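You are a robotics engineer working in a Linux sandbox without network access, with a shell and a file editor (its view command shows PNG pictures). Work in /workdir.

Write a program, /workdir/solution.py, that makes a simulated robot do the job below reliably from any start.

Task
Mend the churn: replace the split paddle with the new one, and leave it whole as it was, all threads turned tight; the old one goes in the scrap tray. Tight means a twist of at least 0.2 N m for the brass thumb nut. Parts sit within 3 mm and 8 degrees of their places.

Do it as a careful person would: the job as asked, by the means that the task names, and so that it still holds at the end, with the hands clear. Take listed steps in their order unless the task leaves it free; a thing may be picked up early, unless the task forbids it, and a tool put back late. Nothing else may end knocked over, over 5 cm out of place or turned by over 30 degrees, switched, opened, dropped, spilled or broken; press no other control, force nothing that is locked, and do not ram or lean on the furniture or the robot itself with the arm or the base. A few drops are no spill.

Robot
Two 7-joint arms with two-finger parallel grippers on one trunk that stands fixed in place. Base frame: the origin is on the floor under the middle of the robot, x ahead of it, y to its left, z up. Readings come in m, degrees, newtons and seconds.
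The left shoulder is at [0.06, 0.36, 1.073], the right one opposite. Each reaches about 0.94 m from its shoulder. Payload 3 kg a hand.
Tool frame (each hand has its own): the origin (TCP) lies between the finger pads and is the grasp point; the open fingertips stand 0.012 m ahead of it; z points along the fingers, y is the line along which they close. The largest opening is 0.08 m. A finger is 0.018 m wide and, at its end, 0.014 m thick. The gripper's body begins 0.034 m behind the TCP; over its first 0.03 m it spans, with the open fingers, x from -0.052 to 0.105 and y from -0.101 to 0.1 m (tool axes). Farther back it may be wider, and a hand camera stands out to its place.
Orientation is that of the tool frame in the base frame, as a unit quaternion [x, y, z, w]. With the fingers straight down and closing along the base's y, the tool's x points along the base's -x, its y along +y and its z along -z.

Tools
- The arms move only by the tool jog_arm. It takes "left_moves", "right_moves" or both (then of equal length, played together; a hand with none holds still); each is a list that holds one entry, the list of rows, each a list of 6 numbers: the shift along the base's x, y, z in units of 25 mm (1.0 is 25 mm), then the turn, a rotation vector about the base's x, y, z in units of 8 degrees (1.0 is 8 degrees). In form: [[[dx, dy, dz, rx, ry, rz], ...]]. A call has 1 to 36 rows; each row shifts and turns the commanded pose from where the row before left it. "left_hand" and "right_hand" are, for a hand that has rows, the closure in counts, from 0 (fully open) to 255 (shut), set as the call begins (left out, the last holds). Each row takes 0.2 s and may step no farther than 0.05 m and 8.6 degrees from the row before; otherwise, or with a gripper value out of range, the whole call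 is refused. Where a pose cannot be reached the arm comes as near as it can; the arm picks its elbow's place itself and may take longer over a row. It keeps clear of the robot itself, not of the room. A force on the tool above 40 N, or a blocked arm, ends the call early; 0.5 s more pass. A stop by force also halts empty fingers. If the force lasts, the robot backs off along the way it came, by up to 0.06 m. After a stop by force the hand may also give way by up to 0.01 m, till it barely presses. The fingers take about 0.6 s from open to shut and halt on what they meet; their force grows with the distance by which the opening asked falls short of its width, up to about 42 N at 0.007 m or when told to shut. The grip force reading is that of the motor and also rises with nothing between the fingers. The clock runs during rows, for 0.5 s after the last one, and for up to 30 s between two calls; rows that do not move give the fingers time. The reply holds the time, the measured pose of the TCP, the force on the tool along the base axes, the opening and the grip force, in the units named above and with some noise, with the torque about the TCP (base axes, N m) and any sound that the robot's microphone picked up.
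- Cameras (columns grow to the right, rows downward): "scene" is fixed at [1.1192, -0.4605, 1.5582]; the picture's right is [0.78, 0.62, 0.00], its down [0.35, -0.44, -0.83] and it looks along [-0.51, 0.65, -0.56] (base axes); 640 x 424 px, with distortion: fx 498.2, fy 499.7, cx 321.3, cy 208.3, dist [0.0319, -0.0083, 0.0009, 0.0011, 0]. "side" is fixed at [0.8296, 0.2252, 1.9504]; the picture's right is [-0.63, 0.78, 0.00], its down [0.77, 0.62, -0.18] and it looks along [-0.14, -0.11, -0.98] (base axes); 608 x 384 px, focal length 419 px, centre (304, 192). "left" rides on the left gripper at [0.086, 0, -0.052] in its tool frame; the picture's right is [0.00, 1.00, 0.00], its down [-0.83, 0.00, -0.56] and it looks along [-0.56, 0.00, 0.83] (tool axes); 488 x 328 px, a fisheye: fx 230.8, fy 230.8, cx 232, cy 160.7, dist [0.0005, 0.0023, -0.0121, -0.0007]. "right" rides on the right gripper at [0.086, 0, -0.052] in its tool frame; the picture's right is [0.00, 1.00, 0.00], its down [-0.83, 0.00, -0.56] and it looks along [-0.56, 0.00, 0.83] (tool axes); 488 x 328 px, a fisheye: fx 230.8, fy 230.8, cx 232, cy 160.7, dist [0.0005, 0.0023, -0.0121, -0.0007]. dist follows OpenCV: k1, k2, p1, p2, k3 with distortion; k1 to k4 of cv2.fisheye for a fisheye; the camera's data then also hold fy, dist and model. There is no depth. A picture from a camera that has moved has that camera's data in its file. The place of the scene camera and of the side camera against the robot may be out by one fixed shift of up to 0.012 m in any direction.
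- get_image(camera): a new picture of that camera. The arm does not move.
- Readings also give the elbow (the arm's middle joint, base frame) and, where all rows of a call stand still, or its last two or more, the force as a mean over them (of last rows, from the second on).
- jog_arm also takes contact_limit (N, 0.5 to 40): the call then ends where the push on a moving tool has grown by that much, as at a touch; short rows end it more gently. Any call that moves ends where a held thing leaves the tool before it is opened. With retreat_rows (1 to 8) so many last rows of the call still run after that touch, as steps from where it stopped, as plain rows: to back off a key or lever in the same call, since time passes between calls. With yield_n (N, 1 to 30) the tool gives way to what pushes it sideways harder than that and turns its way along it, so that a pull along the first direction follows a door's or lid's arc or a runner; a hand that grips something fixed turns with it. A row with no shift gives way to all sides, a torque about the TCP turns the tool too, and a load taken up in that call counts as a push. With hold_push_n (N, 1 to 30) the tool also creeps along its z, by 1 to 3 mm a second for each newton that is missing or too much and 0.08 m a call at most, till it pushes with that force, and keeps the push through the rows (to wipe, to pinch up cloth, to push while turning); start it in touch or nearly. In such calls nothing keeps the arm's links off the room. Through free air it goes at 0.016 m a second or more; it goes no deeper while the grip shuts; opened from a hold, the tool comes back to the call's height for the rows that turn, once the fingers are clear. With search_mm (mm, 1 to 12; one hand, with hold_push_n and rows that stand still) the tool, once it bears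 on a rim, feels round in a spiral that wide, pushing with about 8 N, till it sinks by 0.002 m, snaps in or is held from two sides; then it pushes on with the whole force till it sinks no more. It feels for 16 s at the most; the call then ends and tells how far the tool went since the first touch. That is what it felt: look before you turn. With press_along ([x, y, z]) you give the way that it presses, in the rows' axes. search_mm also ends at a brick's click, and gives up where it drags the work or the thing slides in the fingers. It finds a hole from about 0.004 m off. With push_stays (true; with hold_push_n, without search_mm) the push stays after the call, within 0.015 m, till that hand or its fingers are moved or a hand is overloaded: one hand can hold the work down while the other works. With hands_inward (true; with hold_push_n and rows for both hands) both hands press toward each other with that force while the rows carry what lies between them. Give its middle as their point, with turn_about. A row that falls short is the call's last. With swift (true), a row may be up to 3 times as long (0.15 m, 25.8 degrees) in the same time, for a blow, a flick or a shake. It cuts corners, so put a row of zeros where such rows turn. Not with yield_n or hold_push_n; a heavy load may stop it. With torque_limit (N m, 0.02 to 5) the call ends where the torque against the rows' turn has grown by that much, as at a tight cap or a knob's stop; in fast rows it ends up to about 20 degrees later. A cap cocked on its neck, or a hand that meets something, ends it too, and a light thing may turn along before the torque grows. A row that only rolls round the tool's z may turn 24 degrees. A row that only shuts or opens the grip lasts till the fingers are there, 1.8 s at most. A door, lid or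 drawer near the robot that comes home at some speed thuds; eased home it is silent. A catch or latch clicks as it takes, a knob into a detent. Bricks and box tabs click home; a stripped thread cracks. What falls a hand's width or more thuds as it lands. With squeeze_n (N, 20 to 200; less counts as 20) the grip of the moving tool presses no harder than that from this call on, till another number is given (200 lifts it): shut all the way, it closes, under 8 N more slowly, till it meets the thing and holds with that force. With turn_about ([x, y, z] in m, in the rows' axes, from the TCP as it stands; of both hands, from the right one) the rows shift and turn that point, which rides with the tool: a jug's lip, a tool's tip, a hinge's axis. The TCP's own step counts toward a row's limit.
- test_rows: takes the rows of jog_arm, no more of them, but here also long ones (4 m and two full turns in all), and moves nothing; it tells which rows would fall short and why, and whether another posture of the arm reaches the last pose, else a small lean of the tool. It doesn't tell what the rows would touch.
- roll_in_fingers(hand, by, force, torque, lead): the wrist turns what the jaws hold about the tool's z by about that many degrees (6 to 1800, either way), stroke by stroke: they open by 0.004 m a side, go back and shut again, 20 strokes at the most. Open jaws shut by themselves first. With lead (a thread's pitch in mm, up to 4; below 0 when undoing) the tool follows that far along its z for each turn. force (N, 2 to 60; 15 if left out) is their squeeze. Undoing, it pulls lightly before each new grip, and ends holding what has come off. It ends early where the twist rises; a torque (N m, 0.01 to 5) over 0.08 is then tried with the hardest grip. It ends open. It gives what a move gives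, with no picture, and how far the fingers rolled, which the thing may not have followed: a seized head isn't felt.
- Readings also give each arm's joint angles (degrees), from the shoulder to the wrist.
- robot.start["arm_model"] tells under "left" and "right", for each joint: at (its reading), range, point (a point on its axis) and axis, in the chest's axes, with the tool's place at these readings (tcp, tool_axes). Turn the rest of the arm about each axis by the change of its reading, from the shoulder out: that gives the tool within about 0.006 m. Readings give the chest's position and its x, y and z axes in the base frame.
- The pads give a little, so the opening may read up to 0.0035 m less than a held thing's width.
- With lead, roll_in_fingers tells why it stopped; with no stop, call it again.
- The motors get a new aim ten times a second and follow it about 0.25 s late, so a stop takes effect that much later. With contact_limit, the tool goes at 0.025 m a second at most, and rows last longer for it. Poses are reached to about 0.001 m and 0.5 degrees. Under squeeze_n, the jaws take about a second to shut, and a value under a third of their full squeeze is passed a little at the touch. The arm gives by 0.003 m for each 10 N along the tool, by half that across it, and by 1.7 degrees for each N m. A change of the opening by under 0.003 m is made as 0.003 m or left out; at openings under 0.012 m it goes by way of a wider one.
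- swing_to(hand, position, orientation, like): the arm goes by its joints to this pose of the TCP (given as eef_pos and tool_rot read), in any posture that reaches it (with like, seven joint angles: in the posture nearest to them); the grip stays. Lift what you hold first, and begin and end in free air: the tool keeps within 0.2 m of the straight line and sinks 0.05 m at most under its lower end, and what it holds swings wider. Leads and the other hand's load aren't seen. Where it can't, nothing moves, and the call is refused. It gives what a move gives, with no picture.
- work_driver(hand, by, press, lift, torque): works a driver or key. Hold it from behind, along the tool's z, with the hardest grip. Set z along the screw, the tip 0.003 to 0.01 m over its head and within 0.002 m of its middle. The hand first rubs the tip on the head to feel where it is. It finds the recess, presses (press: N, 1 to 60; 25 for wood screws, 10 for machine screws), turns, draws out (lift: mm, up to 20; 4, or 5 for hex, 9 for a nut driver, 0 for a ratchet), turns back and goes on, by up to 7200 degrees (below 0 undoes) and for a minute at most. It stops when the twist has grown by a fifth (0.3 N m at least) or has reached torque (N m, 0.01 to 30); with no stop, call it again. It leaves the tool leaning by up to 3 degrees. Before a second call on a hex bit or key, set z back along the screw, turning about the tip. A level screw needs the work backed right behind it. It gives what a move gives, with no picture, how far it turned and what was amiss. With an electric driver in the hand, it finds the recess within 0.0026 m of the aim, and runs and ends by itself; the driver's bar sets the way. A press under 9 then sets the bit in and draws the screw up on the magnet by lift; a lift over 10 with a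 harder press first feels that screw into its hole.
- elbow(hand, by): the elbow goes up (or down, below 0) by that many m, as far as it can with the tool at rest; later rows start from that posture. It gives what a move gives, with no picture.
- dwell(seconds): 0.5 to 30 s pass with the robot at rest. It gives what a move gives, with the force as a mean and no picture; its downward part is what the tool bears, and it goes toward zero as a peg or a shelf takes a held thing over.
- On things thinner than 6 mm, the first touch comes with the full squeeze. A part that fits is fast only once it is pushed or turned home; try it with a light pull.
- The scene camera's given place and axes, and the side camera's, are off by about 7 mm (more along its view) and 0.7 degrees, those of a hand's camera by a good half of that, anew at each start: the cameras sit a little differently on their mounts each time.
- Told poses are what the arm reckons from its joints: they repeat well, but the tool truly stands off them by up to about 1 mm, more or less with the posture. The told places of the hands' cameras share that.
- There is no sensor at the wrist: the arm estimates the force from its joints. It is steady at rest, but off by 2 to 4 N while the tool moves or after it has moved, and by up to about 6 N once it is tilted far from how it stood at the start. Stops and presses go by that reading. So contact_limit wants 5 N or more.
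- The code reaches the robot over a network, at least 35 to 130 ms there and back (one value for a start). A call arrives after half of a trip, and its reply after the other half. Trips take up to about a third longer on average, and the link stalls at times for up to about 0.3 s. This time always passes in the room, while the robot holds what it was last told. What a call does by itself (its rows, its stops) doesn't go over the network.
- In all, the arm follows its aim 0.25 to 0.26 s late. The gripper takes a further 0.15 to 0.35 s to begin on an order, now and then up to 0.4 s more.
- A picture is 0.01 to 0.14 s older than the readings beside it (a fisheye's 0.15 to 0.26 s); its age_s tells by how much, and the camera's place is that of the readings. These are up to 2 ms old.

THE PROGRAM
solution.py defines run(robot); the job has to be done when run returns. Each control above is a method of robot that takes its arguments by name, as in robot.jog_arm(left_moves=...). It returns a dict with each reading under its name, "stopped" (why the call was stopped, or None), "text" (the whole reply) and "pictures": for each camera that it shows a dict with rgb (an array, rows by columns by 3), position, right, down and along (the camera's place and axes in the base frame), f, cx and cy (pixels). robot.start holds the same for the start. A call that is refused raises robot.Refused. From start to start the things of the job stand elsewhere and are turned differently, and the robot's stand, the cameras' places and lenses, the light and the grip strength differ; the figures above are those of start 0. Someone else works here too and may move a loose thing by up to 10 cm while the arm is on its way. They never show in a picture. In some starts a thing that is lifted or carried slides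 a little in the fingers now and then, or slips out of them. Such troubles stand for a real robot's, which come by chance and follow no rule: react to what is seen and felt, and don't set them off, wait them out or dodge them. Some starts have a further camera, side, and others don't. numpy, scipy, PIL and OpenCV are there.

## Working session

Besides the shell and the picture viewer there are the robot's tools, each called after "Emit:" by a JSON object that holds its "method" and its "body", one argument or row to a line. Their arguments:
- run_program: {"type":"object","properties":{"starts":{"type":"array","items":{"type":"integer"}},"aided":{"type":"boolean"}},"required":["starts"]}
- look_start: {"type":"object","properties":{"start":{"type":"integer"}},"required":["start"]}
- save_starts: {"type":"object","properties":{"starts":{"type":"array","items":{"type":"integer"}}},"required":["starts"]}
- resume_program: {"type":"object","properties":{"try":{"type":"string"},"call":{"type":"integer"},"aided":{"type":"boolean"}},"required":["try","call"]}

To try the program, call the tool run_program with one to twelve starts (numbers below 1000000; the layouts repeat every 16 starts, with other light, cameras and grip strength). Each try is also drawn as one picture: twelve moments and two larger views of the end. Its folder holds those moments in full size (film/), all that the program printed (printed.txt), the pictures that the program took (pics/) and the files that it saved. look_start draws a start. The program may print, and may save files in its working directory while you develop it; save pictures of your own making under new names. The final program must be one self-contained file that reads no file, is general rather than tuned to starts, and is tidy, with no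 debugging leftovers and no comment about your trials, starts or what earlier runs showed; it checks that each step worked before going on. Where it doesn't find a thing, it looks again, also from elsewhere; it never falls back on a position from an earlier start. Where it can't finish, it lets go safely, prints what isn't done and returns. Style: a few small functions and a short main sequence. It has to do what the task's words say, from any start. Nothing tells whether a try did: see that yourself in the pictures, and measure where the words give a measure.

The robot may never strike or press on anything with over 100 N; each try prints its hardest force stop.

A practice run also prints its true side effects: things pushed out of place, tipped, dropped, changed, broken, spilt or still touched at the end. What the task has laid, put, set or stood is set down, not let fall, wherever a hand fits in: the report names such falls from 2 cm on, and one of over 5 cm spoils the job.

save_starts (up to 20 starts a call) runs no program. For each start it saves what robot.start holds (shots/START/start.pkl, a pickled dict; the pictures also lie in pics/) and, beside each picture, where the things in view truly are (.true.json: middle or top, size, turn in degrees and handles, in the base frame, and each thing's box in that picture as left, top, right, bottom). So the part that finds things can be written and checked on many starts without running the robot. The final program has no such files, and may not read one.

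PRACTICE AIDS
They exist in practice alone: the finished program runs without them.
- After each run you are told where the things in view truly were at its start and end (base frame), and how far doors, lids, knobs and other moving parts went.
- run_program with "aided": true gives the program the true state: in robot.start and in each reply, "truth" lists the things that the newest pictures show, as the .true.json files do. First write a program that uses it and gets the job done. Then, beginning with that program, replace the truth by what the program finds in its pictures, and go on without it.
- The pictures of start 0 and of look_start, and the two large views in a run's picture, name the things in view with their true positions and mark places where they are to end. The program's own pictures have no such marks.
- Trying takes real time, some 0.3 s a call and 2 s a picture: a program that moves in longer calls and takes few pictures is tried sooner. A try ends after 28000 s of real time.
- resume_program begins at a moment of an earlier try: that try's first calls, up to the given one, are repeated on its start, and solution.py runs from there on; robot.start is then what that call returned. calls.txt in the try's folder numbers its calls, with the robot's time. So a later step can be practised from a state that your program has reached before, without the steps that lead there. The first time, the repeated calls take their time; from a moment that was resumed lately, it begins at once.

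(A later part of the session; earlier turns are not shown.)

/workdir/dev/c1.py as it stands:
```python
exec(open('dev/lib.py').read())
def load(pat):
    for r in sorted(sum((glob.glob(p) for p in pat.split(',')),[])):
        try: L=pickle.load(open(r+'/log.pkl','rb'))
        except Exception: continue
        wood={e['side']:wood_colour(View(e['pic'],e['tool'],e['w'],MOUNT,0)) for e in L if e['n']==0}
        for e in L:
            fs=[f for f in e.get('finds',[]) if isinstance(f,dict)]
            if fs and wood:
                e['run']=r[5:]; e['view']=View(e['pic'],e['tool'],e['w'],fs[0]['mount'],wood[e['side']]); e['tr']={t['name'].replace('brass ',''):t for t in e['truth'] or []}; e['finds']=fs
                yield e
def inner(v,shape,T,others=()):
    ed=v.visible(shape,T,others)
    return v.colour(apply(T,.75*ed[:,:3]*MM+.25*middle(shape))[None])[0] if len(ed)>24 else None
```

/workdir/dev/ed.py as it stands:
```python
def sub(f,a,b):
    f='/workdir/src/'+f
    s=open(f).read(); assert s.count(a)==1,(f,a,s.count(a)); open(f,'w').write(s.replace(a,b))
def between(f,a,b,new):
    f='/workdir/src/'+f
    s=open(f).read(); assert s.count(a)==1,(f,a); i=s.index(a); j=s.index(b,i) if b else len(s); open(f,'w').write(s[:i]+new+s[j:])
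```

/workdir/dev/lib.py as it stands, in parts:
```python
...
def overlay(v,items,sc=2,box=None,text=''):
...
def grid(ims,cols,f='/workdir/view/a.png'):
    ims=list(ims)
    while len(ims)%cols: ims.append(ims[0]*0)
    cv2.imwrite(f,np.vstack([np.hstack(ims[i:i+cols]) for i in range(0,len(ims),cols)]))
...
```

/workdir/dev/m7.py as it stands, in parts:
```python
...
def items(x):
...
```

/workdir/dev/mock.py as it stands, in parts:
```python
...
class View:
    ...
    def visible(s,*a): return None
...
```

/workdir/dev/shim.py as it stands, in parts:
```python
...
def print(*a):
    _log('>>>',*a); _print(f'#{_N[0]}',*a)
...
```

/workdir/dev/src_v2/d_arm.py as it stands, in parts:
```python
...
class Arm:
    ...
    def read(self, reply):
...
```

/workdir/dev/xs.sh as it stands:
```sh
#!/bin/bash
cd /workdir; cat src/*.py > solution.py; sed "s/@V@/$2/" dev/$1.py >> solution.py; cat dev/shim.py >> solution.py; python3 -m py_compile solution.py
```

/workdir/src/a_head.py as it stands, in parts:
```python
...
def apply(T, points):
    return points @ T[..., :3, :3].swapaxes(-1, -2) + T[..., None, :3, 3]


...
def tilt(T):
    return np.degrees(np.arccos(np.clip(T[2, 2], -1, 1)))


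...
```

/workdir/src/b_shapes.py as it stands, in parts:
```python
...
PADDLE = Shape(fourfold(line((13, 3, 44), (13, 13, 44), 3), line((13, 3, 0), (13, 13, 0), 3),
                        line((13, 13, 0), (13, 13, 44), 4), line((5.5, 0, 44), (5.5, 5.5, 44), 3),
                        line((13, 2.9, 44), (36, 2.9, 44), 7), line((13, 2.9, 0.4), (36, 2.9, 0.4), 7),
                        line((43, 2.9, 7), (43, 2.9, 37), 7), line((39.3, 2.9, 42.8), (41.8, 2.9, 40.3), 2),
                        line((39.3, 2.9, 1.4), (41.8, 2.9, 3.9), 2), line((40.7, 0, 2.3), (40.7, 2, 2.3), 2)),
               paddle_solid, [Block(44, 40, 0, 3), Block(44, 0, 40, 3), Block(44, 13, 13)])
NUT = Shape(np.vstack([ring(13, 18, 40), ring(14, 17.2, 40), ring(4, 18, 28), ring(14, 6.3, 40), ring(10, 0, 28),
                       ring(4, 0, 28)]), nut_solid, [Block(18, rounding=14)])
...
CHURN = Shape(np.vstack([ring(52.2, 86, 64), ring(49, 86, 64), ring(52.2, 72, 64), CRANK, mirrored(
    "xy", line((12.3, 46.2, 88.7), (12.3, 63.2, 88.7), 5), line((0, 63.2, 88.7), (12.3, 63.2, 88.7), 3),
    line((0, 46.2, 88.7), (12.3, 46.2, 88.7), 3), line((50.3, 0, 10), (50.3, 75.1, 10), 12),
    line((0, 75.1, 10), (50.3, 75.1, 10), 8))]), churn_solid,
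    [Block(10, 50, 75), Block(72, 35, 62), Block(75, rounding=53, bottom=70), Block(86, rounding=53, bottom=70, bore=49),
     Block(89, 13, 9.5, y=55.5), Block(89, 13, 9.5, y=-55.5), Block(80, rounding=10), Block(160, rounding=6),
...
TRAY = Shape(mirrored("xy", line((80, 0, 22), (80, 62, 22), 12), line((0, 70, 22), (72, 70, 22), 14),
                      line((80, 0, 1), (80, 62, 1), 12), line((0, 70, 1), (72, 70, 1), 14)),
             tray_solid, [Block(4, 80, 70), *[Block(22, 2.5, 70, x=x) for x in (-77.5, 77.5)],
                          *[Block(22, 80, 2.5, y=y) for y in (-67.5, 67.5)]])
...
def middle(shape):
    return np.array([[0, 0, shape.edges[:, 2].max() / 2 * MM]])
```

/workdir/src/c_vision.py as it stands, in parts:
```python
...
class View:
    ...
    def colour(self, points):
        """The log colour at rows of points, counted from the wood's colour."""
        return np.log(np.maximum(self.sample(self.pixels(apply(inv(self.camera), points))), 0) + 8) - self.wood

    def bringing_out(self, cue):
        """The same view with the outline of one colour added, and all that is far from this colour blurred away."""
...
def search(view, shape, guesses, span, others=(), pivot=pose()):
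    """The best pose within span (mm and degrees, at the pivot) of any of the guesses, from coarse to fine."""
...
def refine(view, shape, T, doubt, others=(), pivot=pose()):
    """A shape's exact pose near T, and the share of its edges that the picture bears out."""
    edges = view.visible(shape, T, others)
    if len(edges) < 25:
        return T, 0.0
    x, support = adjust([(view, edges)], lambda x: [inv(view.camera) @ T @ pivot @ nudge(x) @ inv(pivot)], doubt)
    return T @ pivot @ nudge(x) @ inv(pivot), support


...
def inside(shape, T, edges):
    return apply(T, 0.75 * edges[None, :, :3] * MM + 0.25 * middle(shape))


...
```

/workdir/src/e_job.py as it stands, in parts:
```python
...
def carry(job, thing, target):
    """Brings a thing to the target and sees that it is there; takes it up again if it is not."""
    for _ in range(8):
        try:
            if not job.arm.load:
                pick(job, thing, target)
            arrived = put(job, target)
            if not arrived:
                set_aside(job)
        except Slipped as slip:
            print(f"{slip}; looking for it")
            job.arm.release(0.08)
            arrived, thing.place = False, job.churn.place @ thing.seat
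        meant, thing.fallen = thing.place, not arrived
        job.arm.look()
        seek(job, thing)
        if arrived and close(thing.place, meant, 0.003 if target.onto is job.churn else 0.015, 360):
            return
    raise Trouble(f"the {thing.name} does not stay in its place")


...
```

```bash
cd /workdir; awk '/DROP split/{f=1} /recovered in 449/{f=0} f' runs/025_start8/log.txt | grep -E "plan|find |truth|>>>|STOP|left_hand': 255|right_hand': 255" | sed -E "s/'new paddle': \([^)]*\),? ?//; s/'thumb nut': \([^)]*\),? ?//; s/'scrap tray': \([^)]*\),? ?//; s/F\[.*\] w/w/" | cut -c1-170 | awk '!/truth/ || $0!=p {print} /truth/{p=$0}' | head -120
```

```text
>>> DROP split paddle from [  5.  60. 175.] -> (array([-22., 232.,  43.]), 90)
>>> dropped; looking for it
      truth {'split paddle': ([0.608, 0.432, 0.904], 136.0, 90), }
      find split paddle: ([572.4, 646.7, 869.6, 157.4, 13.3, 27.1], 'mid', [572.1, 657.7, 888.7], 'tilt 30') support 0.72 cpu 8.0
      plan left w 0.0368 open 0.054 hand [571.9, 664.2, 899.9, 108.2, 7.7, 8.7] cpu 0.2
      find split paddle: None support 0.00 cpu 1.4
      find split paddle: None support 0.00 cpu 1.3
      find split paddle: ([627.2, 451.7, 897.0, -44.9, 63.0, 88.4], 'mid', [612.1, 435.7, 897.3], 'tilt 89') support 0.57 cpu 6.5
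      plan left w 0.044 open 0.059 hand [612.8, 435.4, 911.2, -43.5, 3.0, -0.7] cpu 0.1
      find split paddle: ([623.0, 447.4, 903.4, -48.6, 64.0, 86.3], 'mid', [607.4, 431.9, 904.0], 'tilt 88') support 0.54 cpu 8.0
#86 t175.6 L jog_ n1 d[0.0,0.0,0.0,0.0,0.0,0.0] {'left_hand': 255} -> [610.1,431.8,917.9,-45.3,4.0,-1.9] w0.0437 g34.1 q7 -52.9 
      truth {'split paddle': ([0.647, 0.381, 0.953], 142.0, 91), }
      find scrap tray: ([652.0, 382.9, 856.8, 99.5, 0.0, 0.0], 'mid', [652.0, 382.9, 867.8], 'tilt 0') support 1.00 cpu 0.1
#92 t186.8 L jog_ n11 d[0.0,0.0,-52.9,-0.0,-0.0,-0.0] {'contact_limit': 8} -> [656.3,381.1,918.1,-36.5,4.9,-2.1] w0.0441 g21.0 q7 -39.9 STOP stopped in row 11 (left hand)
      truth {'split paddle': ([0.655, 0.379, 0.897], 143.0, 90), }
      find split paddle: None support 0.00 cpu 0.8
      find split paddle: None support 0.00 cpu 0.7
      find split paddle: None support 0.00 cpu 0.7
      find split paddle: None support 0.00 cpu 1.0
      find split paddle: None support 0.00 cpu 0.7
      find split paddle: ([674.0, 430.5, 860.4, 36.4, 0.0, 0.0], 'mid', [674.0, 430.5, 882.4], 'tilt 0') support 0.56 cpu 0.7
      plan left w 0.0368 open 0.054 hand [674.0, 430.5, 895.4, -8.6, 0.0, 0.0] cpu 0.0
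      find split paddle: None support 0.00 cpu 0.8
      find split paddle: None support 0.00 cpu 0.8
      find split paddle: None support 0.00 cpu 0.9
      find split paddle: None support 0.00 cpu 1.1
      find split paddle: None support 0.00 cpu 0.9
      find split paddle: None support 0.00 cpu 0.9
      find split paddle: None support 0.00 cpu 0.8
      find split paddle: ([638.4, 337.3, 860.3, -2.5, 0.0, 0.0], 'mid', [638.4, 337.3, 882.3], 'tilt 0') support 0.59 cpu 0.9
      plan left w 0.0368 open 0.054 hand [638.4, 337.3, 895.3, -47.5, -14.0, 0.0] cpu 0.1
      find split paddle: None support 0.00 cpu 0.8
      find split paddle: ([620.3, 194.7, 964.2, 8.4, 0.0, 0.0], 'mid', [620.3, 194.7, 986.2], 'tilt 0') support 0.77 cpu 0.0
      plan left w 0.0368 open 0.054 hand [620.3, 194.7, 999.2, -36.6, 0.0, 0.0] cpu 0.0
      find split paddle: None support 0.00 cpu 1.1
      find split paddle: None support 0.00 cpu 1.1
      find split paddle: None support 0.00 cpu 1.1
      find split paddle: None support 0.00 cpu 0.9
      find split paddle: None support 0.00 cpu 1.0
      find split paddle: None support 0.00 cpu 1.1
      find split paddle: None support 0.00 cpu 1.0
      find split paddle: None support 0.00 cpu 1.1
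      find split paddle: None support 0.00 cpu 8.5
      find split paddle: ([674.2, 399.3, 893.0, -38.2, 45.0, 90.0], 'mid', [660.6, 382.1, 893.0], 'tilt 90') support 0.62 cpu 6.3
      plan left w 0.044 open 0.059 hand [660.6, 382.1, 907.0, -38.2, 0.0, 0.0] cpu 0.1
      find split paddle: ([669.4, 395.8, 895.3, -37.4, 45.0, 90.0], 'mid', [656.0, 378.3, 895.3], 'tilt 90') support 0.54 cpu 7.5
#150 t327.4 L jog_ n1 d[0.0,0.0,0.0,0.0,0.0,0.0] {'left_hand': 255} -> [655.9,378.3,909.1,-37.2,-0.1,0.3] w0.0441 g33.6 q7 -49.1 
      truth {'split paddle': ([0.651, 0.381, 0.946], 152.0, 90), }
      find scrap tray: ([651.8, 383.4, 857.2, 99.3, 0.0, 0.0], 'mid', [651.8, 383.4, 868.2], 'tilt 0') support 0.98 cpu 0.1
#157 t337.8 L jog_ n11 d[0.0,0.0,-52.8,-0.0,-0.0,0.0] {'contact_limit': 8} -> [653.2,382.8,908.7,-28.5,-0.1,-0.2] w0.0441 g20.3 q7 -42.0 STOP stopped in row 11 (left hand
      truth {'split paddle': ([0.652, 0.383, 0.897], 152.0, 90), }
      find split paddle: None support 0.00 cpu 0.8
      find split paddle: None support 0.00 cpu 1.0
      find split paddle: None support 0.00 cpu 0.7
      find split paddle: None support 0.00 cpu 1.2
      find split paddle: None support 0.00 cpu 1.0
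      find split paddle: ([673.5, 426.0, 860.7, 31.7, 0.0, 0.0], 'mid', [673.5, 426.0, 882.7], 'tilt 0') support 0.55 cpu 0.8
      plan left w 0.0368 open 0.054 hand [673.5, 426.0, 895.7, -13.3, 0.0, 0.0] cpu 0.1
      find split paddle: None support 0.00 cpu 0.7
      find split paddle: None support 0.00 cpu 0.7
      find split paddle: None support 0.00 cpu 0.9
      find split paddle: None support 0.00 cpu 0.9
      find split paddle: None support 0.00 cpu 0.9
      find split paddle: None support 0.00 cpu 0.8
      find split paddle: None support 0.00 cpu 0.9
      find split paddle: ([639.7, 340.9, 859.8, 8.6, 0.0, 0.0], 'mid', [639.7, 340.9, 881.8], 'tilt 0') support 0.58 cpu 0.9
      plan left w 0.0368 open 0.054 hand [639.7, 340.9, 894.8, -126.4, 0.0, 0.0] cpu 0.1
      find split paddle: None support 0.00 cpu 0.9
      find split paddle: None support 0.00 cpu 0.8
      find split paddle: None support 0.00 cpu 1.0
      find split paddle: None support 0.00 cpu 1.0
      find split paddle: None support 0.00 cpu 1.3
      find split paddle: None support 0.00 cpu 0.9
      find split paddle: None support 0.00 cpu 1.0
      find split paddle: ([630.9, 205.9, 964.8, -9.2, 0.0, 0.0], 'mid', [630.9, 205.9, 986.8], 'tilt 0') support 0.55 cpu 1.0
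      plan left w 0.0368 open 0.054 hand [630.9, 205.9, 999.8, 35.8, 0.0, 0.0] cpu 0.1
      find split paddle: None support 0.00 cpu 1.1
      find split paddle: None support 0.00 cpu 1.0
      find split paddle: None support 0.00 cpu 1.0
      find split paddle: None support 0.00 cpu 1.0
      find split paddle: None support 0.00 cpu 1.0
      find split paddle: None support 0.00 cpu 0.9
      find split paddle: None support 0.00 cpu 1.0
      find split paddle: None support 0.00 cpu 0.7
      find split paddle: None support 0.00 cpu 6.5
      find split paddle: None support 0.00 cpu 6.3
      find split paddle: None support 0.00 cpu 8.7
      find split paddle: ([661.6, 401.9, 902.5, -22.3, 43.7, 95.8], 'mid', [651.8, 382.2, 900.9], 'tilt 94') support 0.73 cpu 7.3
      plan left w 0.044 open 0.059 hand [651.1, 381.4, 914.9, -26.4, -1.2, 4.2] cpu 0.1
      find split paddle: ([663.5, 401.7, 895.9, -28.8, 45.0, 90.0], 'mid', [652.9, 382.4, 895.9], 'tilt 90') support 0.63 cpu 7.0
#233 t533.7 L jog_ n1 d[0.0,0.0,0.0,0.0,0.0,0.0] {'left_hand': 255} -> [652.7,382.7,910.0,-28.7,-0.4,-0.0] w0.0437 g33.9 q7 2.8 
      truth {'split paddle': ([0.651, 0.381, 0.944], 161.0, 90), }
      find scrap tray: ([652.6, 383.5, 857.2, 99.6, 0.0, 0.0], 'mid', [652.6, 383.5, 868.2], 'tilt 0') support 0.77 cpu 0.1
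#240 t543.8 L jog_ n11 d[0.0,0.0,-53.2,-0.0,-0.0,-0.0] {'contact_limit': 8} -> [653.6,381.6,909.6,-19.3,-0.8,-0.1] w0.0437 g20.8 q7 11.6 STOP stopped in row 11 (left hand
      truth {'split paddle': ([0.653, 0.382, 0.897], 161.0, 90), }
      find split paddle: None support 0.00 cpu 0.8
      find split paddle: None support 0.00 cpu 0.8
      find split paddle: None support 0.00 cpu 0.9
      find split paddle: ([662.4, 401.2, 895.6, -18.7, 45.0, 90.0], 'mid', [655.4, 380.3, 895.6], 'tilt 90') support 0.60 cpu 0.8
```

```bash
cd /workdir; cat > dev/c13.py <<'E'
exec(open('dev/c1.py').read())
import collections
R=collections.defaultdict(list); cues={'split paddle':(weathered,PADDLE),'new paddle':(orange,PADDLE),'thumb nut':(brassy,NUT),'scrap tray':(blue,TRAY)}
for e in load('runs/019_*,runs/022_*,runs/024_*,runs/025_*'):
    v=e['view']
    for f in e['finds']:
        if f['f']!='find' or f['fallen'] or f['r'][0] is None or f['thing'] not in cues or f['thing'] not in e['tr']: continue
        cue,sh=cues[f['thing']]; T=f['r'][0]; t=e['tr'][f['thing']]; others=[(globals()[n],X) for n,X in f['others']]
        ed=v.visible(sh,T,others)
        if len(ed)<25: continue
        ok=norm(apply(T,middle(sh))[0][:2]-(t.get('centre') or t['top'])[:2])<.012
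        R[f['thing'],bool(ok)].append((cue(v.colour(inside(sh,T,ed))).mean(),f['r'][1],len(ed)))
for k,x in sorted(R.items()): print(k,len(x),np.percentile(x,(0,2,10,50,100),axis=0).T.round(2).tolist())
E
python3 dev/c13.py
```

```text
('new paddle', False) 2 [[0.17, 0.18, 0.19, 0.24, 0.3], [0.81, 0.81, 0.81, 0.81, 0.81], [210.0, 210.1, 210.5, 212.5, 215.0]]
('new paddle', True) 117 [[0.17, 0.17, 0.21, 0.25, 0.32], [0.62, 0.63, 0.71, 0.77, 0.9], [100.0, 176.96, 189.6, 205.0, 241.0]]
('scrap tray', True) 58 [[0.23, 0.24, 0.33, 0.4, 0.47], [0.6, 0.63, 0.68, 0.83, 1.0], [68.0, 68.0, 70.7, 132.0, 156.0]]
('split paddle', False) 6 [[0.12, 0.13, 0.14, 0.18, 0.2], [0.55, 0.55, 0.55, 0.57, 0.77], [28.0, 32.5, 50.5, 110.5, 194.0]]
('split paddle', True) 55 [[0.2, 0.21, 0.22, 0.24, 0.25], [0.59, 0.6, 0.67, 0.74, 0.82], [196.0, 196.0, 196.0, 199.0, 219.0]]
('thumb nut', True) 49 [[0.12, 0.15, 0.18, 0.21, 0.26], [0.71, 0.76, 0.81, 0.85, 0.96], [76.0, 130.72, 134.0, 134.0, 136.0]]
```

```bash
cd /workdir; cat > dev/c14.py <<'E'
exec(open('dev/c1.py').read())
import collections
R=collections.defaultdict(list)
for e in load('runs/019_*,runs/022_*,runs/021_*,runs/025_*'):
    v=e['view']
    for f in e['finds']:
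        if f['f']=='find_in_hand':
            sh=NUT if 'nut' in f['thing'] else PADDLE; R[f['thing']].append((len(v.visible(sh,f['r'][0])),f['r'][1]))
for k,x in sorted(R.items()): print(k,len(x),np.percentile(x,(0,2,10,50,100),axis=0).T.round(2).tolist())
E
python3 dev/c14.py
cat > /tmp/e.py <<'E'
exec(open('/workdir/dev/ed.py').read())
sub('c_vision.py','if len(edges) < 25:','if len(edges) < 45:')
sub('e_job.py','meant, thing.fallen = thing.place, not arrived','meant, thing.fallen = thing.place, not arrived or tilt(thing.place) > 10')
E
python3 /tmp/e.py; dev/xs.sh x3 nut
```

```text
new paddle 34 [[168.0, 173.28, 177.0, 178.5, 196.0], [0.54, 0.57, 0.59, 0.7, 0.87]]
split paddle 23 [[112.0, 113.32, 117.6, 177.0, 180.0], [0.52, 0.52, 0.55, 0.62, 0.8]]
thumb nut 41 [[96.0, 102.4, 120.0, 125.0, 128.0], [0.74, 0.75, 0.8, 0.85, 0.94]]
```

Emit:
{"method": "run_program", "body": {
  "starts": [1,4,6,7,9,12,13,15],
  "aided": true
}}

```text
start 1: the program ran to its end; ended at 156 s after 82 calls; force stops 0; side effects: none; picture: runs/026_start1/film.png
truly, at the start (base frame, m): new paddle middle [0.755, 0.025, 0.882], turned -69.0 degrees; brass thumb nut middle [0.73, 0.15, 1.017], turned -90.0 degrees; split paddle middle [0.73, 0.15, 0.986], turned -90.0 degrees; scrap tray top [0.784, 0.35, 0.864], turned -79.0 degrees; scrap tray middle [0.784, 0.35, 0.871], turned -79.0 degrees
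truly, at the end (base frame, m): new paddle middle [0.759, 0.027, 0.882], turned -80.0 degrees; brass thumb nut middle [0.733, 0.062, 0.873], turned 25.0 degrees; split paddle middle [0.73, 0.15, 0.986], turned -90.0 degrees; scrap tray top [0.784, 0.35, 0.864], turned -79.0 degrees
truly, parts that move: ripening tomato tray slides from 0 (shut) to 270 (open) mm: 0 at the start, 0 to 0 on the way, 0 at the end; keeper tray slides from 0 (shut) to 270 (open) mm: 0.1 at the start, 0.1 to 0.1 on the way, 0.1 at the end
#63 DROP thumb nut from [ -1.  -1. 176.] -> (array([  4., -88.,  13.]), 47)
#63 dropped; looking for it
#75 For now neither hand gets at the thumb nut.
#75   recovered in 37 s
#77 Stopped: neither hand gets at the thumb nut. Not done: nut drops
robot time 156.2

start 4: the program ran to its end; ended at 180 s after 99 calls; force stops 0; side effects: dasher nut on the floor; picture: runs/026_start4/film.png
truly, at the start (base frame, m): new paddle middle [0.802, -0.18, 0.882], turned 114.0 degrees; brass thumb nut middle [0.68, 0.05, 1.017], turned -90.0 degrees; split paddle middle [0.68, 0.05, 0.986], turned -90.0 degrees; scrap tray top [0.697, 0.249, 0.864], turned -93.0 degrees
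truly, at the end (base frame, m): new paddle middle [0.802, -0.18, 0.882], turned 114.0 degrees; brass thumb nut middle [-1.314, 0.588, 0.014], turned -23.0 degrees; split paddle middle [0.68, 0.05, 0.986], turned -90.0 degrees; scrap tray top [0.697, 0.249, 0.864], turned -93.0 degrees
truly, parts that move: ripening tomato tray slides from 0 (shut) to 270 (open) mm: 0 at the start, 0 to 0 on the way, 0 at the end; keeper tray slides from 0 (shut) to 270 (open) mm: 0.1 at the start, 0.1 to 0.1 on the way, 0.1 at the end
#65 DROP thumb nut from [  1.   1. 176.] -> (array([-1575.,   222.,  -846.]), 90)
#65 dropped; looking for it
#94 Stopped: the thumb nut is nowhere to be seen. Not done: nut drops
robot time 179.8

start 6: the program ran to its end; ended at 373 s after 166 calls; force stops 0; side effects: dasher nut was dropped, not set down; picture: runs/026_start6/film.png
truly, at the start (base frame, m): new paddle middle [0.747, -0.127, 0.882], turned -144.0 degrees; brass thumb nut middle [0.68, 0.15, 1.017], turned -90.0 degrees; split paddle middle [0.68, 0.15, 0.986], turned -90.0 degrees; scrap tray top [0.753, 0.389, 0.864], turned -99.0 degrees
truly, at the end (base frame, m): new paddle middle [0.747, -0.127, 0.882], turned -144.0 degrees; brass thumb nut middle [0.675, 0.056, 0.869], turned 30.0 degrees; split paddle middle [0.68, 0.15, 0.986], turned -90.0 degrees; scrap tray top [0.753, 0.389, 0.864], turned -99.0 degrees
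truly, parts that move: ripening tomato tray slides from 0 (shut) to 270 (open) mm: 0 at the start, 0 to 0 on the way, 0 at the end; keeper tray slides from 0 (shut) to 270 (open) mm: 0.1 at the start, 0.1 to 0.1 on the way, 0.1 at the end; winter lemon tray slides from 0 (shut) to 270 (open) mm: 0 at the start, 0 to 0 on the way, 0 at the end; early quince tray slides from 0 (shut) to 270 (open) mm: 0 at the start, 0 to 0 on the way, 0 at the end
#63 DROP thumb nut from [ -0. -69. 176.] -> (array([  -1., -146.,    8.]), 0)
#63 dropped; looking for it
#78   recovered in 32 s
#87 DROP thumb nut from [  -2. -171.  175.] -> (array([   1., -122.,    8.]), 0)
#87 dropped; looking for it
#106   recovered in 58 s
#116 DROP thumb nut from [ -2. -57. 210.] -> (array([ -5., -94.,   8.]), 0)
#116 dropped; looking for it
#157 Stopped: the thumb nut is nowhere to be seen. Not done: nut drops
robot time 373.1

start 7: the program ran to its end; ended at 247 s after 144 calls; force stops 0; side effects: none; picture: runs/026_start7/film.png
truly, at the start (base frame, m): new paddle middle [0.762, -0.095, 0.882], turned 129.0 degrees; brass thumb nut middle [0.68, 0.1, 1.017], turned -90.0 degrees; split paddle middle [0.68, 0.1, 0.986], turned -90.0 degrees; scrap tray top [0.788, 0.341, 0.864], turned -51.0 degrees
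truly, at the end (base frame, m): new paddle middle [0.762, -0.095, 0.882], turned 129.0 degrees; brass thumb nut middle [0.676, 0.352, 0.874], turned 40.0 degrees; split paddle middle [0.68, 0.1, 0.986], turned -90.0 degrees; scrap tray top [0.789, 0.342, 0.864], turned -52.0 degrees
truly, parts that move: keeper tray slides from 0 (shut) to 270 (open) mm: 0.1 at the start, 0.1 to 0.1 on the way, 0.1 at the end; ripening tomato tray slides from 0 (shut) to 270 (open) mm: 0 at the start, 0 to 0 on the way, 0 at the end; pippin tray slides from 0 (shut) to 270 (open) mm: 0 at the start, 0 to 0 on the way, 0 at the end; pearmain tray slides from 0 (shut) to 270 (open) mm: 0 at the start, 0 to 0 on the way, 0 at the end
#59 DROP thumb nut from [ -4.  24. 177.] -> (array([ -4., 252.,  13.]), 90)
#59 dropped; looking for it
solution.py:1393: UserWarning: Gimbal lock detected. Setting third angle to zero since it is not possible to uniquely determine all angles.
  try: return g(*a)
#139 Stopped: the thumb nut cannot be picked up. Not done: nut drops
robot time 247.0

start 9: the program ran to its end; ended at 278 s after 134 calls; force stops 0; side effects: none; picture: runs/026_start9/film.png
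truly, at the start (base frame, m): new paddle middle [0.851, -0.03, 0.882], turned -10.0 degrees; brass thumb nut middle [0.68, 0.05, 1.017], turned -90.0 degrees; split paddle middle [0.68, 0.05, 0.986], turned -90.0 degrees; scrap tray top [0.746, 0.23, 0.864], turned -96.0 degrees; scrap tray middle [0.746, 0.23, 0.871], turned -96.0 degrees
truly, at the end (base frame, m): new paddle middle [0.851, -0.03, 0.882], turned -10.0 degrees; brass thumb nut middle [0.662, -0.12, 0.869], turned 97.0 degrees; split paddle middle [0.68, 0.05, 0.986], turned -90.0 degrees; scrap tray top [0.746, 0.23, 0.864], turned -96.0 degrees
truly, parts that move: ripening tomato tray slides from 0 (shut) to 270 (open) mm: 0 at the start, 0 to 0 on the way, 0 at the end; keeper tray slides from 0 (shut) to 270 (open) mm: 0.1 at the start, 0.1 to 0.1 on the way, 0.1 at the end; winter lemon tray slides from 0 (shut) to 270 (open) mm: 0 at the start, 0 to 0 on the way, 0 at the end
#64 DROP thumb nut from [ -8. -69. 177.] -> (array([ -7., -96.,   9.]), 0)
#64 dropped; looking for it
#81   recovered in 42 s
#91 DROP thumb nut from [ -17. -169.   80.] -> (array([ -17., -170.,    9.]), 0)
#91 dropped; looking for it
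#127 Stopped: the thumb nut is nowhere to be seen. Not done: nut drops
robot time 277.8

start 12: the program ran to its end; ended at 340 s after 190 calls; force stops 0; side effects: dasher nut was dropped, not set down; picture: runs/026_start12/film.png
truly, at the start (base frame, m): new paddle middle [0.65, 0.087, 0.882], turned 140.0 degrees; brass thumb nut middle [0.63, 0.2, 1.017], turned -90.0 degrees; split paddle middle [0.63, 0.2, 0.986], turned -90.0 degrees; scrap tray top [0.743, 0.461, 0.864], turned -67.0 degrees; scrap tray middle [0.743, 0.461, 0.871], turned -67.0 degrees
truly, at the end (base frame, m): new paddle middle [0.65, 0.087, 0.882], turned 140.0 degrees; brass thumb nut middle [0.61, 0.369, 0.869], turned 149.0 degrees; split paddle middle [0.63, 0.2, 0.986], turned -95.0 degrees; scrap tray top [0.746, 0.462, 0.864], turned -67.0 degrees
truly, parts that move: ripening tomato tray slides from 0 (shut) to 270 (open) mm: 0 at the start, 0 to 0 on the way, 0 at the end; keeper tray slides from 0 (shut) to 270 (open) mm: 0.1 at the start, 0.1 to 0.1 on the way, 0.1 at the end; pippin tray slides from 0 (shut) to 270 (open) mm: 0 at the start, 0 to 0 on the way, 0 at the end; pearmain tray slides from 0 (shut) to 270 (open) mm: 0 at the start, 0 to 0 on the way, 0 at the end; winter lemon tray slides from 0 (shut) to 270 (open) mm: 0 at the start, 0 to 0 on the way, 0 at the end
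#57 DROP thumb nut from [-21. 169.  74.] -> (array([-22., 169.,   8.]), 0)
#57 dropped; looking for it
#73   recovered in 36 s
#82 DROP thumb nut from [-21. 169. 174.] -> (array([-14., 115.,   8.]), 0)
#82 dropped; looking for it
#99   recovered in 46 s
#109 DROP thumb nut from [-20. 168.  99.] -> (array([-20., 168.,   8.]), 0)
#109 dropped; looking for it
#124   recovered in 47 s
#134 DROP thumb nut from [ -4.  34. 174.] -> (array([ 18., 255.,   8.]), 0)
#134 dropped; looking for it
#150   recovered in 50 s
#160 DROP thumb nut from [-22. 169. 125.] -> (array([-21., 169.,   8.]), 0)
#160 dropped; looking for it
#177   recovered in 56 s
#177 The churn is mended.
robot time 340.2

start 13: the program ran to its end; ended at 290 s after 134 calls; force stops 0; side effects: dasher nut was dropped, not set down; picture: runs/026_start13/film.png
truly, at the start (base frame, m): new paddle middle [0.755, -0.086, 0.882], turned 110.0 degrees; brass thumb nut middle [0.68, 0.05, 1.017], turned -90.0 degrees; split paddle middle [0.68, 0.05, 0.986], turned -90.0 degrees; scrap tray top [0.7, 0.244, 0.864], turned -74.0 degrees
truly, at the end (base frame, m): new paddle middle [0.728, -0.16, 0.882], turned 103.0 degrees; brass thumb nut middle [0.698, -0.145, 0.874], turned -15.0 degrees; split paddle middle [0.68, 0.05, 0.986], turned -90.0 degrees; scrap tray top [0.7, 0.244, 0.864], turned -74.0 degrees
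truly, parts that move: ripening tomato tray slides from 0 (shut) to 270 (open) mm: 0 at the start, 0 to 0 on the way, 0 at the end; keeper tray slides from 0 (shut) to 270 (open) mm: 0.1 at the start, 0.1 to 0.1 on the way, 0.1 at the end; winter lemon tray slides from 0 (shut) to 270 (open) mm: 0 at the start, 0 to 0 on the way, 0 at the end; early quince tray slides from 0 (shut) to 270 (open) mm: 0 at the start, 0 to 0 on the way, 0 at the end
#61 DROP thumb nut from [ -21. -156.  175.] -> (array([ -29., -198.,    8.]), 0)
#61 dropped; looking for it
#77   recovered in 35 s
#86 DROP thumb nut from [ -17. -124.  174.] -> (array([  18., -195.,   13.]), 90)
#86 dropped; looking for it
solution.py:1393: UserWarning: Gimbal lock detected. Setting third angle to zero since it is not possible to uniquely determine all angles.
  try: return g(*a)
#127 Stopped: the thumb nut is nowhere to be seen. Not done: nut drops
robot time 289.5

start 15: the program ran to its end; ended at 241 s after 137 calls; force stops 0; side effects: none; picture: runs/026_start15/film.png
truly, at the start (base frame, m): new paddle middle [0.735, -0.247, 0.882], turned -126.0 degrees; brass thumb nut middle [0.68, 0.05, 1.017], turned -90.0 degrees; split paddle middle [0.68, 0.05, 0.986], turned -90.0 degrees; scrap tray top [0.689, 0.312, 0.864], turned -91.0 degrees; scrap tray middle [0.689, 0.312, 0.871], turned -91.0 degrees
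truly, at the end (base frame, m): new paddle middle [0.735, -0.247, 0.882], turned -126.0 degrees; brass thumb nut middle [0.726, 0.177, 0.869], turned -56.0 degrees; split paddle middle [0.68, 0.05, 0.986], turned -90.0 degrees; scrap tray top [0.689, 0.312, 0.864], turned -91.0 degrees; scrap tray middle [0.689, 0.312, 0.871], turned -91.0 degrees; keeper tray middle [0.785, 0.27, 0.723], slid to 0.0001 (shut 0.0, open 0.27); pippin tray middle [0.785, 0.27, 0.614], slid to 0.0 (shut 0.0, open 0.27); ripening tomato tray middle [0.785, -0.17, 0.723], slid to 0.0 (shut 0.0, open 0.27); pearmain tray middle [0.785, 0.27, 0.505], slid to 0.0 (shut 0.0, open 0.27)
truly, parts that move: keeper tray slides from 0 (shut) to 270 (open) mm: 0.1 at the start, 0.1 to 0.1 on the way, 0.1 at the end; ripening tomato tray slides from 0 (shut) to 270 (open) mm: 0 at the start, 0 to 0 on the way, 0 at the end; pippin tray slides from 0 (shut) to 270 (open) mm: 0 at the start, 0 to 0 on the way, 0 at the end; pearmain tray slides from 0 (shut) to 270 (open) mm: 0 at the start, 0 to 0 on the way, 0 at the end; winter lemon tray slides from 0 (shut) to 270 (open) mm: 0 at the start, 0 to 0 on the way, 0 at the end
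#61 DROP thumb nut from [-23. 131. 100.] -> (array([-22., 132.,   8.]), 0)
#61 dropped; looking for it
#77   recovered in 35 s
#86 DROP thumb nut from [-23. 131. 112.] -> (array([-21., 131.,   8.]), 0)
#86 dropped; looking for it
#105   recovered in 46 s
#114 the thumb nut slipped out of the fingers; looking for it
#131   recovered in 52 s
#133 find_standing)(view, thing, others)
           ~~~~~~~~~~~~~~~~~~~~~~~~~~~~~~~~~~~~~~~~~~~~~~~~^^^^^^^^^^^^^^^^^^^^^
  File "solution.py", line 525, in find_standing
    places, marked = likely_places(view, thing, others)[:1500], []
                     ~~~~~~~~~~~~~^^^^^^^^^^^^^^^^^^^^^
  File "solution.py", line 480, in likely_places
    places, colour, seen = view.top_view(thing.area, thing.height, others, others * thing.fallen)
                                                                           ~~~~~~~^~~~~~~~~~~~~~
TypeError: can't multiply sequence by non-int of type 'numpy.bool'

robot time 241.4
```

```bash
cd /workdir; cat > /tmp/e.py <<'E'
exec(open('/workdir/dev/ed.py').read())
sub('c_vision.py','others * thing.fallen','others if thing.fallen else ()')
E
python3 /tmp/e.py; cat > dev/lg.sh <<'E'
#!/bin/bash
# lg.sh run from to thing
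awk -v a="^#$2 " -v b="^#$3 " '$0~a{f=1} $0~b{f=0} f' /workdir/runs/$1/log.txt | grep -E "plan|find |truth|>>>|STOP|_hand': 255|${5:-zzzz}" | python3 -c "
import sys,re
p=None
for l in sys.stdin:
    l=l.rstrip()
    if 'truth' in l:
        m=re.search(r\"'$4[^']*': (\([^)]*\))\",l); l='   truth '+(m.group(1) if m else '-')
        if l==p: continue
        p=l
    l=re.sub(r' F\[.*\] w',' w',l); l=re.sub(r'find [a-z ]+: \(\[[^]]*\], .mid., ','find (',l); l=re.sub(r' +',' ',l)
    print(l[:150])
"
E
chmod +x dev/lg.sh; dev/lg.sh 026_start6 114 999 'thumb' | head -40; echo; dev/lg.sh 026_start9 89 999 thumb | head -30
```

```text
>>> DROP thumb nut from [ -2. -57. 210.] -> (array([ -5., -94., 8.]), 0)
>>> dropped; looking for it
 truth ([0.675, 0.056, 0.869], 30.0, 0)
 find ([675.3, 55.9, 869.2], 'tilt 0') support 0.85 cpu 3.9
 plan right w 0.0272 open 0.054 hand [675.3, 53.4, 877.6, 90.0, -30.0, 0.0] cpu 1.2
 find thumb nut: None support 0.00 cpu 3.5
 find thumb nut: None support 0.00 cpu 2.6
 find ([664.9, 59.1, 887.0], 'tilt 0') support 0.77 cpu 3.2
 plan left w 0.0272 open 0.054 hand [663.6, 57.0, 895.4, 60.0, -30.0, 0.0] cpu 1.1
 find thumb nut: None support 0.00 cpu 3.2
 find thumb nut: None support 0.00 cpu 2.8
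 find ([654.5, 65.3, 903.9], 'tilt 180') support 0.70 cpu 3.9
 plan left w 0.0272 open 0.054 hand [654.5, 61.0, 911.4, -90.0, 60.0, 0.0] cpu 4.4
 find thumb nut: None support 0.00 cpu 3.8
 find thumb nut: None support 0.00 cpu 3.8
 find thumb nut: None support 0.00 cpu 1.4
 find thumb nut: None support 0.00 cpu 1.7
 find thumb nut: None support 0.00 cpu 1.6
 find thumb nut: None support 0.00 cpu 3.0
 find thumb nut: None support 0.00 cpu 1.6
 find thumb nut: None support 0.00 cpu 3.2
 find thumb nut: None support 0.00 cpu 3.2
 find thumb nut: None support 0.00 cpu 1.8
 find thumb nut: None support 0.00 cpu 2.1
 find thumb nut: None support 0.00 cpu 1.6
 find thumb nut: None support 0.00 cpu 2.8
 find thumb nut: None support 0.00 cpu 1.7
 find thumb nut: None support 0.00 cpu 3.7
>>> Stopped: the thumb nut is nowhere to be seen. Not done: nut drops

>>> DROP thumb nut from [ -17. -169. 80.] -> (array([ -17., -170., 9.]), 0)
>>> dropped; looking for it
 truth ([0.662, -0.12, 0.869], 97.0, 0)
 find ([662.9, -119.1, 868.7], 'tilt 0') support 0.81 cpu 2.3
 plan left w 0.0272 open 0.054 hand [662.9, -119.1, 875.7, 30.0, 0.0, 0.0] cpu 0.1
 find thumb nut: None support 0.00 cpu 1.6
 find thumb nut: None support 0.00 cpu 0.9
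 find ([655.6, -107.6, 890.3], 'tilt 59') support 0.69 cpu 2.5
 plan left w 0.0272 open 0.054 hand [650.1, -107.3, 897.7, 139.5, -4.3, -25.5] cpu 0.1
 find thumb nut: None support 0.00 cpu 3.0
 find thumb nut: None support 0.00 cpu 3.3
 find thumb nut: None support 0.00 cpu 0.9
 find thumb nut: None support 0.00 cpu 1.4
 find thumb nut: None support 0.00 cpu 1.0
 find thumb nut: None support 0.00 cpu 0.9
 find thumb nut: None support 0.00 cpu 0.8
 find thumb nut: None support 0.00 cpu 2.3
 find thumb nut: None support 0.00 cpu 2.3
 find thumb nut: None support 0.00 cpu 0.7
 find thumb nut: None support 0.00 cpu 1.4
 find thumb nut: None support 0.00 cpu 1.4
 find thumb nut: None support 0.00 cpu 0.7
 find thumb nut: None support 0.00 cpu 1.1
 find thumb nut: None support 0.00 cpu 3.0
>>> Stopped: the thumb nut is nowhere to be seen. Not done: nut drops
```

```bash
cd /workdir; dev/lg.sh 026_start7 57 999 'thumb' | head -50; echo; dev/lg.sh 026_start13 84 999 thumb | head -24
```

```text
>>> DROP thumb nut from [ -4. 24. 177.] -> (array([ -4., 252., 13.]), 90)
>>> dropped; looking for it
 truth ([0.676, 0.352, 0.874], 40.0, 90)
 find thumb nut: None support 0.00 cpu 3.4
 find ([674.1, 351.3, 874.4], 'tilt 90') support 0.91 cpu 3.2
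 plan NONE cpu 0.4
 find ([675.4, 351.2, 874.1], 'tilt 90') support 0.66 cpu 3.8
 plan left w 0.0272 open 0.054 hand [670.2, 357.3, 879.1, -49.4, 0.0, 0.0] cpu 0.5
 find ([675.4, 351.3, 874.3], 'tilt 90') support 0.84 cpu 3.3
#70 t135.1 L jog_ n10 d[0.0,0.0,-49.5,-0.0,-0.0,0.0] {'contact_limit': 8} -> [670.7,357.9,893.5,-49.0,0.1,0.3] w0.0539 g0.1 q7 -51.2 STOP stopped in r
#71 t136.1 L jog_ n3 d[0.0,0.0,-14.2,-0.0,-0.0,-0.0] {'contact_limit': 8} -> [670.7,357.7,893.5,-48.9,-0.2,0.2] w0.0539 g0.2 q7 -51.3 STOP stopped in 
 plan left w 0.0272 open 0.054 hand [670.2, 357.3, 879.3, -49.1, 0.0, 0.0] cpu 0.5
 find ([675.0, 351.4, 873.7], 'tilt 90') support 0.84 cpu 3.2
#77 t145.7 L jog_ n11 d[0.0,0.0,-50.3,-0.0,-0.0,0.0] {'contact_limit': 8} -> [670.0,357.0,894.0,-49.4,-0.2,-0.2] w0.0539 g0.1 q7 -51.9 STOP stopped in
#78 t146.8 L jog_ n4 d[0.0,0.0,-15.3,-0.0,-0.0,-0.0] {'contact_limit': 8} -> [670.1,357.2,893.9,-49.4,-0.1,0.0] w0.0539 g0.0 q7 -51.6 STOP stopped in 
 plan left w 0.0272 open 0.036199999999999996 hand [669.8, 357.4, 878.7, -49.2, 0.0, 0.0] cpu 0.5
 find ([675.5, 351.0, 873.7], 'tilt 90') support 0.88 cpu 3.3
#84 t157.0 L jog_ n10 d[0.0,0.0,-49.4,-0.0,-0.0,0.0] {'contact_limit': 8} -> [670.1,356.8,893.8,-49.4,-0.0,-0.1] w0.036 g0.1 q7 -51.5 STOP stopped in 
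#85 t158.1 L jog_ n4 d[0.0,0.0,-15.1,-0.0,-0.0,-0.0] {'contact_limit': 8} -> [670.3,356.9,893.7,-49.4,-0.2,0.1] w0.036 g0.1 q7 -51.4 STOP stopped in r
 plan left w 0.0272 open 0.054 hand [670.3, 357.1, 878.7, -49.3, 0.0, 0.0] cpu 0.5
 find ([675.5, 351.1, 873.7], 'tilt 90') support 0.85 cpu 3.1
#91 t167.6 L jog_ n10 d[0.0,0.0,-50.0,-0.0,-0.0,0.0] {'contact_limit': 8} -> [670.3,357.4,893.9,-48.9,0.3,-0.2] w0.0539 g0.0 q7 -50.7 STOP stopped in 
#92 t168.7 L jog_ n4 d[0.0,0.0,-15.2,-0.0,-0.0,-0.0] {'contact_limit': 8} -> [670.4,357.3,893.9,-48.9,0.3,-0.2] w0.0539 g0.3 q7 -50.7 STOP stopped in 
 plan left w 0.0272 open 0.054 hand [670.2, 357.2, 878.7, -49.1, 0.0, 0.0] cpu 0.5
 find ([675.6, 351.1, 873.4], 'tilt 90') support 0.84 cpu 3.6
#98 t178.6 L jog_ n10 d[0.0,0.0,-49.8,-0.0,-0.0,0.0] {'contact_limit': 8} -> [670.4,357.7,893.6,-49.4,0.4,0.2] w0.0539 g0.0 q7 -50.8 STOP stopped in r
#99 t179.7 L jog_ n4 d[0.0,0.0,-15.2,-0.0,-0.0,-0.0] {'contact_limit': 8} -> [670.4,357.6,893.6,-49.4,0.4,0.2] w0.0539 g0.0 q7 -50.7 STOP stopped in r
 plan left w 0.0272 open 0.054 hand [670.4, 357.1, 878.4, -49.5, 0.0, 0.0] cpu 0.4
 find ([675.6, 351.0, 873.5], 'tilt 90') support 0.83 cpu 2.6
#104 t187.9 L jog_ n10 d[0.0,0.0,-49.9,-0.0,-0.0,0.0] {'contact_limit': 8} -> [669.9,356.9,893.8,-49.8,-0.3,-0.0] w0.0539 g0.0 q7 -51.7 STOP stopped i
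#105 t188.9 L jog_ n4 d[0.0,0.0,-15.3,-0.0,-0.0,-0.0] {'contact_limit': 8} -> [670.3,356.9,893.8,-49.8,-0.4,0.0] w0.0539 g0.5 q7 -51.6 STOP stopped in
 plan left w 0.0272 open 0.054 hand [670.4, 357.1, 878.5, -49.4, 0.0, 0.0] cpu 0.4
 find ([675.4, 351.2, 873.6], 'tilt 90') support 0.82 cpu 2.9
#110 t197.5 L jog_ n10 d[0.0,0.0,-49.6,-0.0,-0.0,0.0] {'contact_limit': 8} -> [670.0,357.2,894.0,-49.3,0.1,-0.0] w0.0539 g0.1 q7 -50.6 STOP stopped in
#111 t198.6 L jog_ n4 d[0.0,0.0,-15.4,-0.0,-0.0,0.0] {'contact_limit': 8} -> [670.1,357.2,894.0,-49.2,-0.0,-0.1] w0.0539 g0.8 q7 -50.7 STOP stopped in
 plan left w 0.0272 open 0.054 hand [670.2, 357.2, 878.6, -49.3, 0.0, 0.0] cpu 0.5
 find ([675.5, 350.9, 873.7], 'tilt 90') support 0.84 cpu 3.4
#117 t208.3 L jog_ n10 d[0.0,0.0,-49.2,-0.0,-0.0,0.0] {'contact_limit': 8} -> [670.3,356.7,893.8,-49.2,-0.0,-0.1] w0.0539 g0.1 q7 -50.6 STOP stopped i
#118 t209.3 L jog_ n4 d[0.0,0.0,-15.1,-0.0,-0.0,0.0] {'contact_limit': 8} -> [670.8,356.8,893.8,-49.2,-0.0,-0.1] w0.0539 g0.0 q7 -50.5 STOP stopped in
 plan left w 0.0272 open 0.054 hand [670.3, 357.0, 878.7, -49.3, 0.0, 0.0] cpu 0.5
 find ([675.4, 351.1, 873.8], 'tilt 90') support 0.85 cpu 2.9
#123 t218.1 L jog_ n10 d[0.0,0.0,-49.3,-0.0,-0.0,0.0] {'contact_limit': 8} -> [669.9,357.3,893.7,-49.2,-0.0,-0.1] w0.0539 g0.1 q7 -50.5 STOP stopped i
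#124 t219.1 L jog_ n3 d[0.0,0.0,-14.9,-0.0,-0.0,0.0] {'contact_limit': 8} -> [670.3,357.4,893.7,-49.2,0.0,-0.0] w0.0539 g0.1 q7 -50.4 STOP stopped in 
 plan left w 0.0272 open 0.054 hand [670.2, 357.2, 878.8, -49.1, 0.0, 0.0] cpu 0.6
 find ([675.4, 351.2, 873.8], 'tilt 90') support 0.83 cpu 3.1
#129 t228.0 L jog_ n10 d[0.0,0.0,-49.5,-0.0,-0.0,0.0] {'contact_limit': 8} -> [669.9,357.2,893.6,-49.2,-0.0,-0.1] w0.0539 g0.0 q7 -50.3 STOP stopped i
#130 t229.0 L jog_ n3 d[0.0,0.0,-14.8,-0.0,-0.0,0.0] {'contact_limit': 8} -> [669.9,357.1,893.6,-49.2,-0.0,-0.1] w0.0539 g0.1 q7 -50.2 STOP stopped in
 plan left w 0.0272 open 0.054 hand [670.2, 357.2, 878.8, -49.0, 0.0, 0.0] cpu 0.5
 find ([675.3, 351.1, 873.6], 'tilt 90') support 0.82 cpu 3.6
#136 t239.1 L jog_ n10 d[0.0,0.0,-49.5,-0.0,-0.0,0.0] {'contact_limit': 8} -> [670.4,357.1,893.8,-49.7,-0.0,-0.1] w0.0539 g0.1 q7 -50.6 STOP stopped i

>>> DROP thumb nut from [ -17. -124. 174.] -> (array([ 18., -195., 13.]), 90)
>>> dropped; looking for it
 truth ([0.698, -0.145, 0.874], -15.0, 90)
 find ([700.0, -143.6, 873.5], 'tilt 103') support 0.75 cpu 2.8
 plan right w 0.0272 open 0.054 hand [696.7, -148.8, 880.0, 59.0, 3.2, -1.0] cpu 1.1
 find ([698.1, -137.0, 864.6], 'tilt 104') support 0.56 cpu 2.9
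 plan NONE cpu 0.2
 find ([698.3, -147.9, 869.3], 'tilt 0') support 0.62 cpu 2.4
 plan left w 0.0272 open 0.054 hand [697.5, -147.9, 877.0, 0.0, -10.0, 0.0] cpu 0.1
 find ([697.5, -144.7, 874.8], 'tilt 90') support 0.57 cpu 3.0
 plan right w 0.0272 open 0.054 hand [695.4, -152.6, 879.5, 74.9, -20.0, 0.0] cpu 0.1
 find thumb nut: None support 0.00 cpu 1.0
 find thumb nut: None support 0.00 cpu 1.0
 find thumb nut: None support 0.00 cpu 3.1
 find thumb nut: None support 0.00 cpu 2.8
 find thumb nut: None support 0.00 cpu 3.6
 find thumb nut: None support 0.00 cpu 2.4
 find thumb nut: None support 0.00 cpu 2.5
 find thumb nut: None support 0.00 cpu 0.9
 find thumb nut: None support 0.00 cpu 0.9
 find thumb nut: None support 0.00 cpu 2.7
 find thumb nut: None support 0.00 cpu 2.5
 find thumb nut: None support 0.00 cpu 3.3
 find thumb nut: None support 0.00 cpu 3.0
```

```bash
cd /workdir; cat > dev/c15.py <<'E'
# c15.py run#n ... : picture with logged find and tint
import sys
exec(open('dev/c1.py').read())
ims=[]
for a in sys.argv[1:]:
    r,n=a.split('#'); n,_,k=n.partition('+')
    e=[e for e in load('runs/'+r) if e['n']>=int(n)][int(k or 0)]; v=e['view']; f=[f for f in e['finds'] if f['f']=='find'] or e['finds']; f=f[0]
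    sh,cue={'split paddle':(PADDLE,weathered),'new paddle':(PADDLE,orange),'thumb nut':(NUT,brassy),'scrap tray':(TRAY,blue),'churn':(CHURN,darkness)}[f['thing']]
    im=overlay(v,[(sh,f['r'][0])],1,None,f"{r}#{e['n']} {f['r'][1]:.2f}")
    t=cv2.resize((v.bringing_out(cue).tint*255).astype(np.uint8),None,fx=.3,fy=.3,interpolation=cv2.INTER_AREA); im[-t.shape[0]:,:t.shape[1]]=t[...,None]
    ims.append(im)
grid(ims,3)
E
python3 dev/c15.py 026_start6#117+1 026_start6#117+4 026_start9#92+1 026_start7#68 026_start13#87+1 026_start13#87+4
```

```text
(no output)
```

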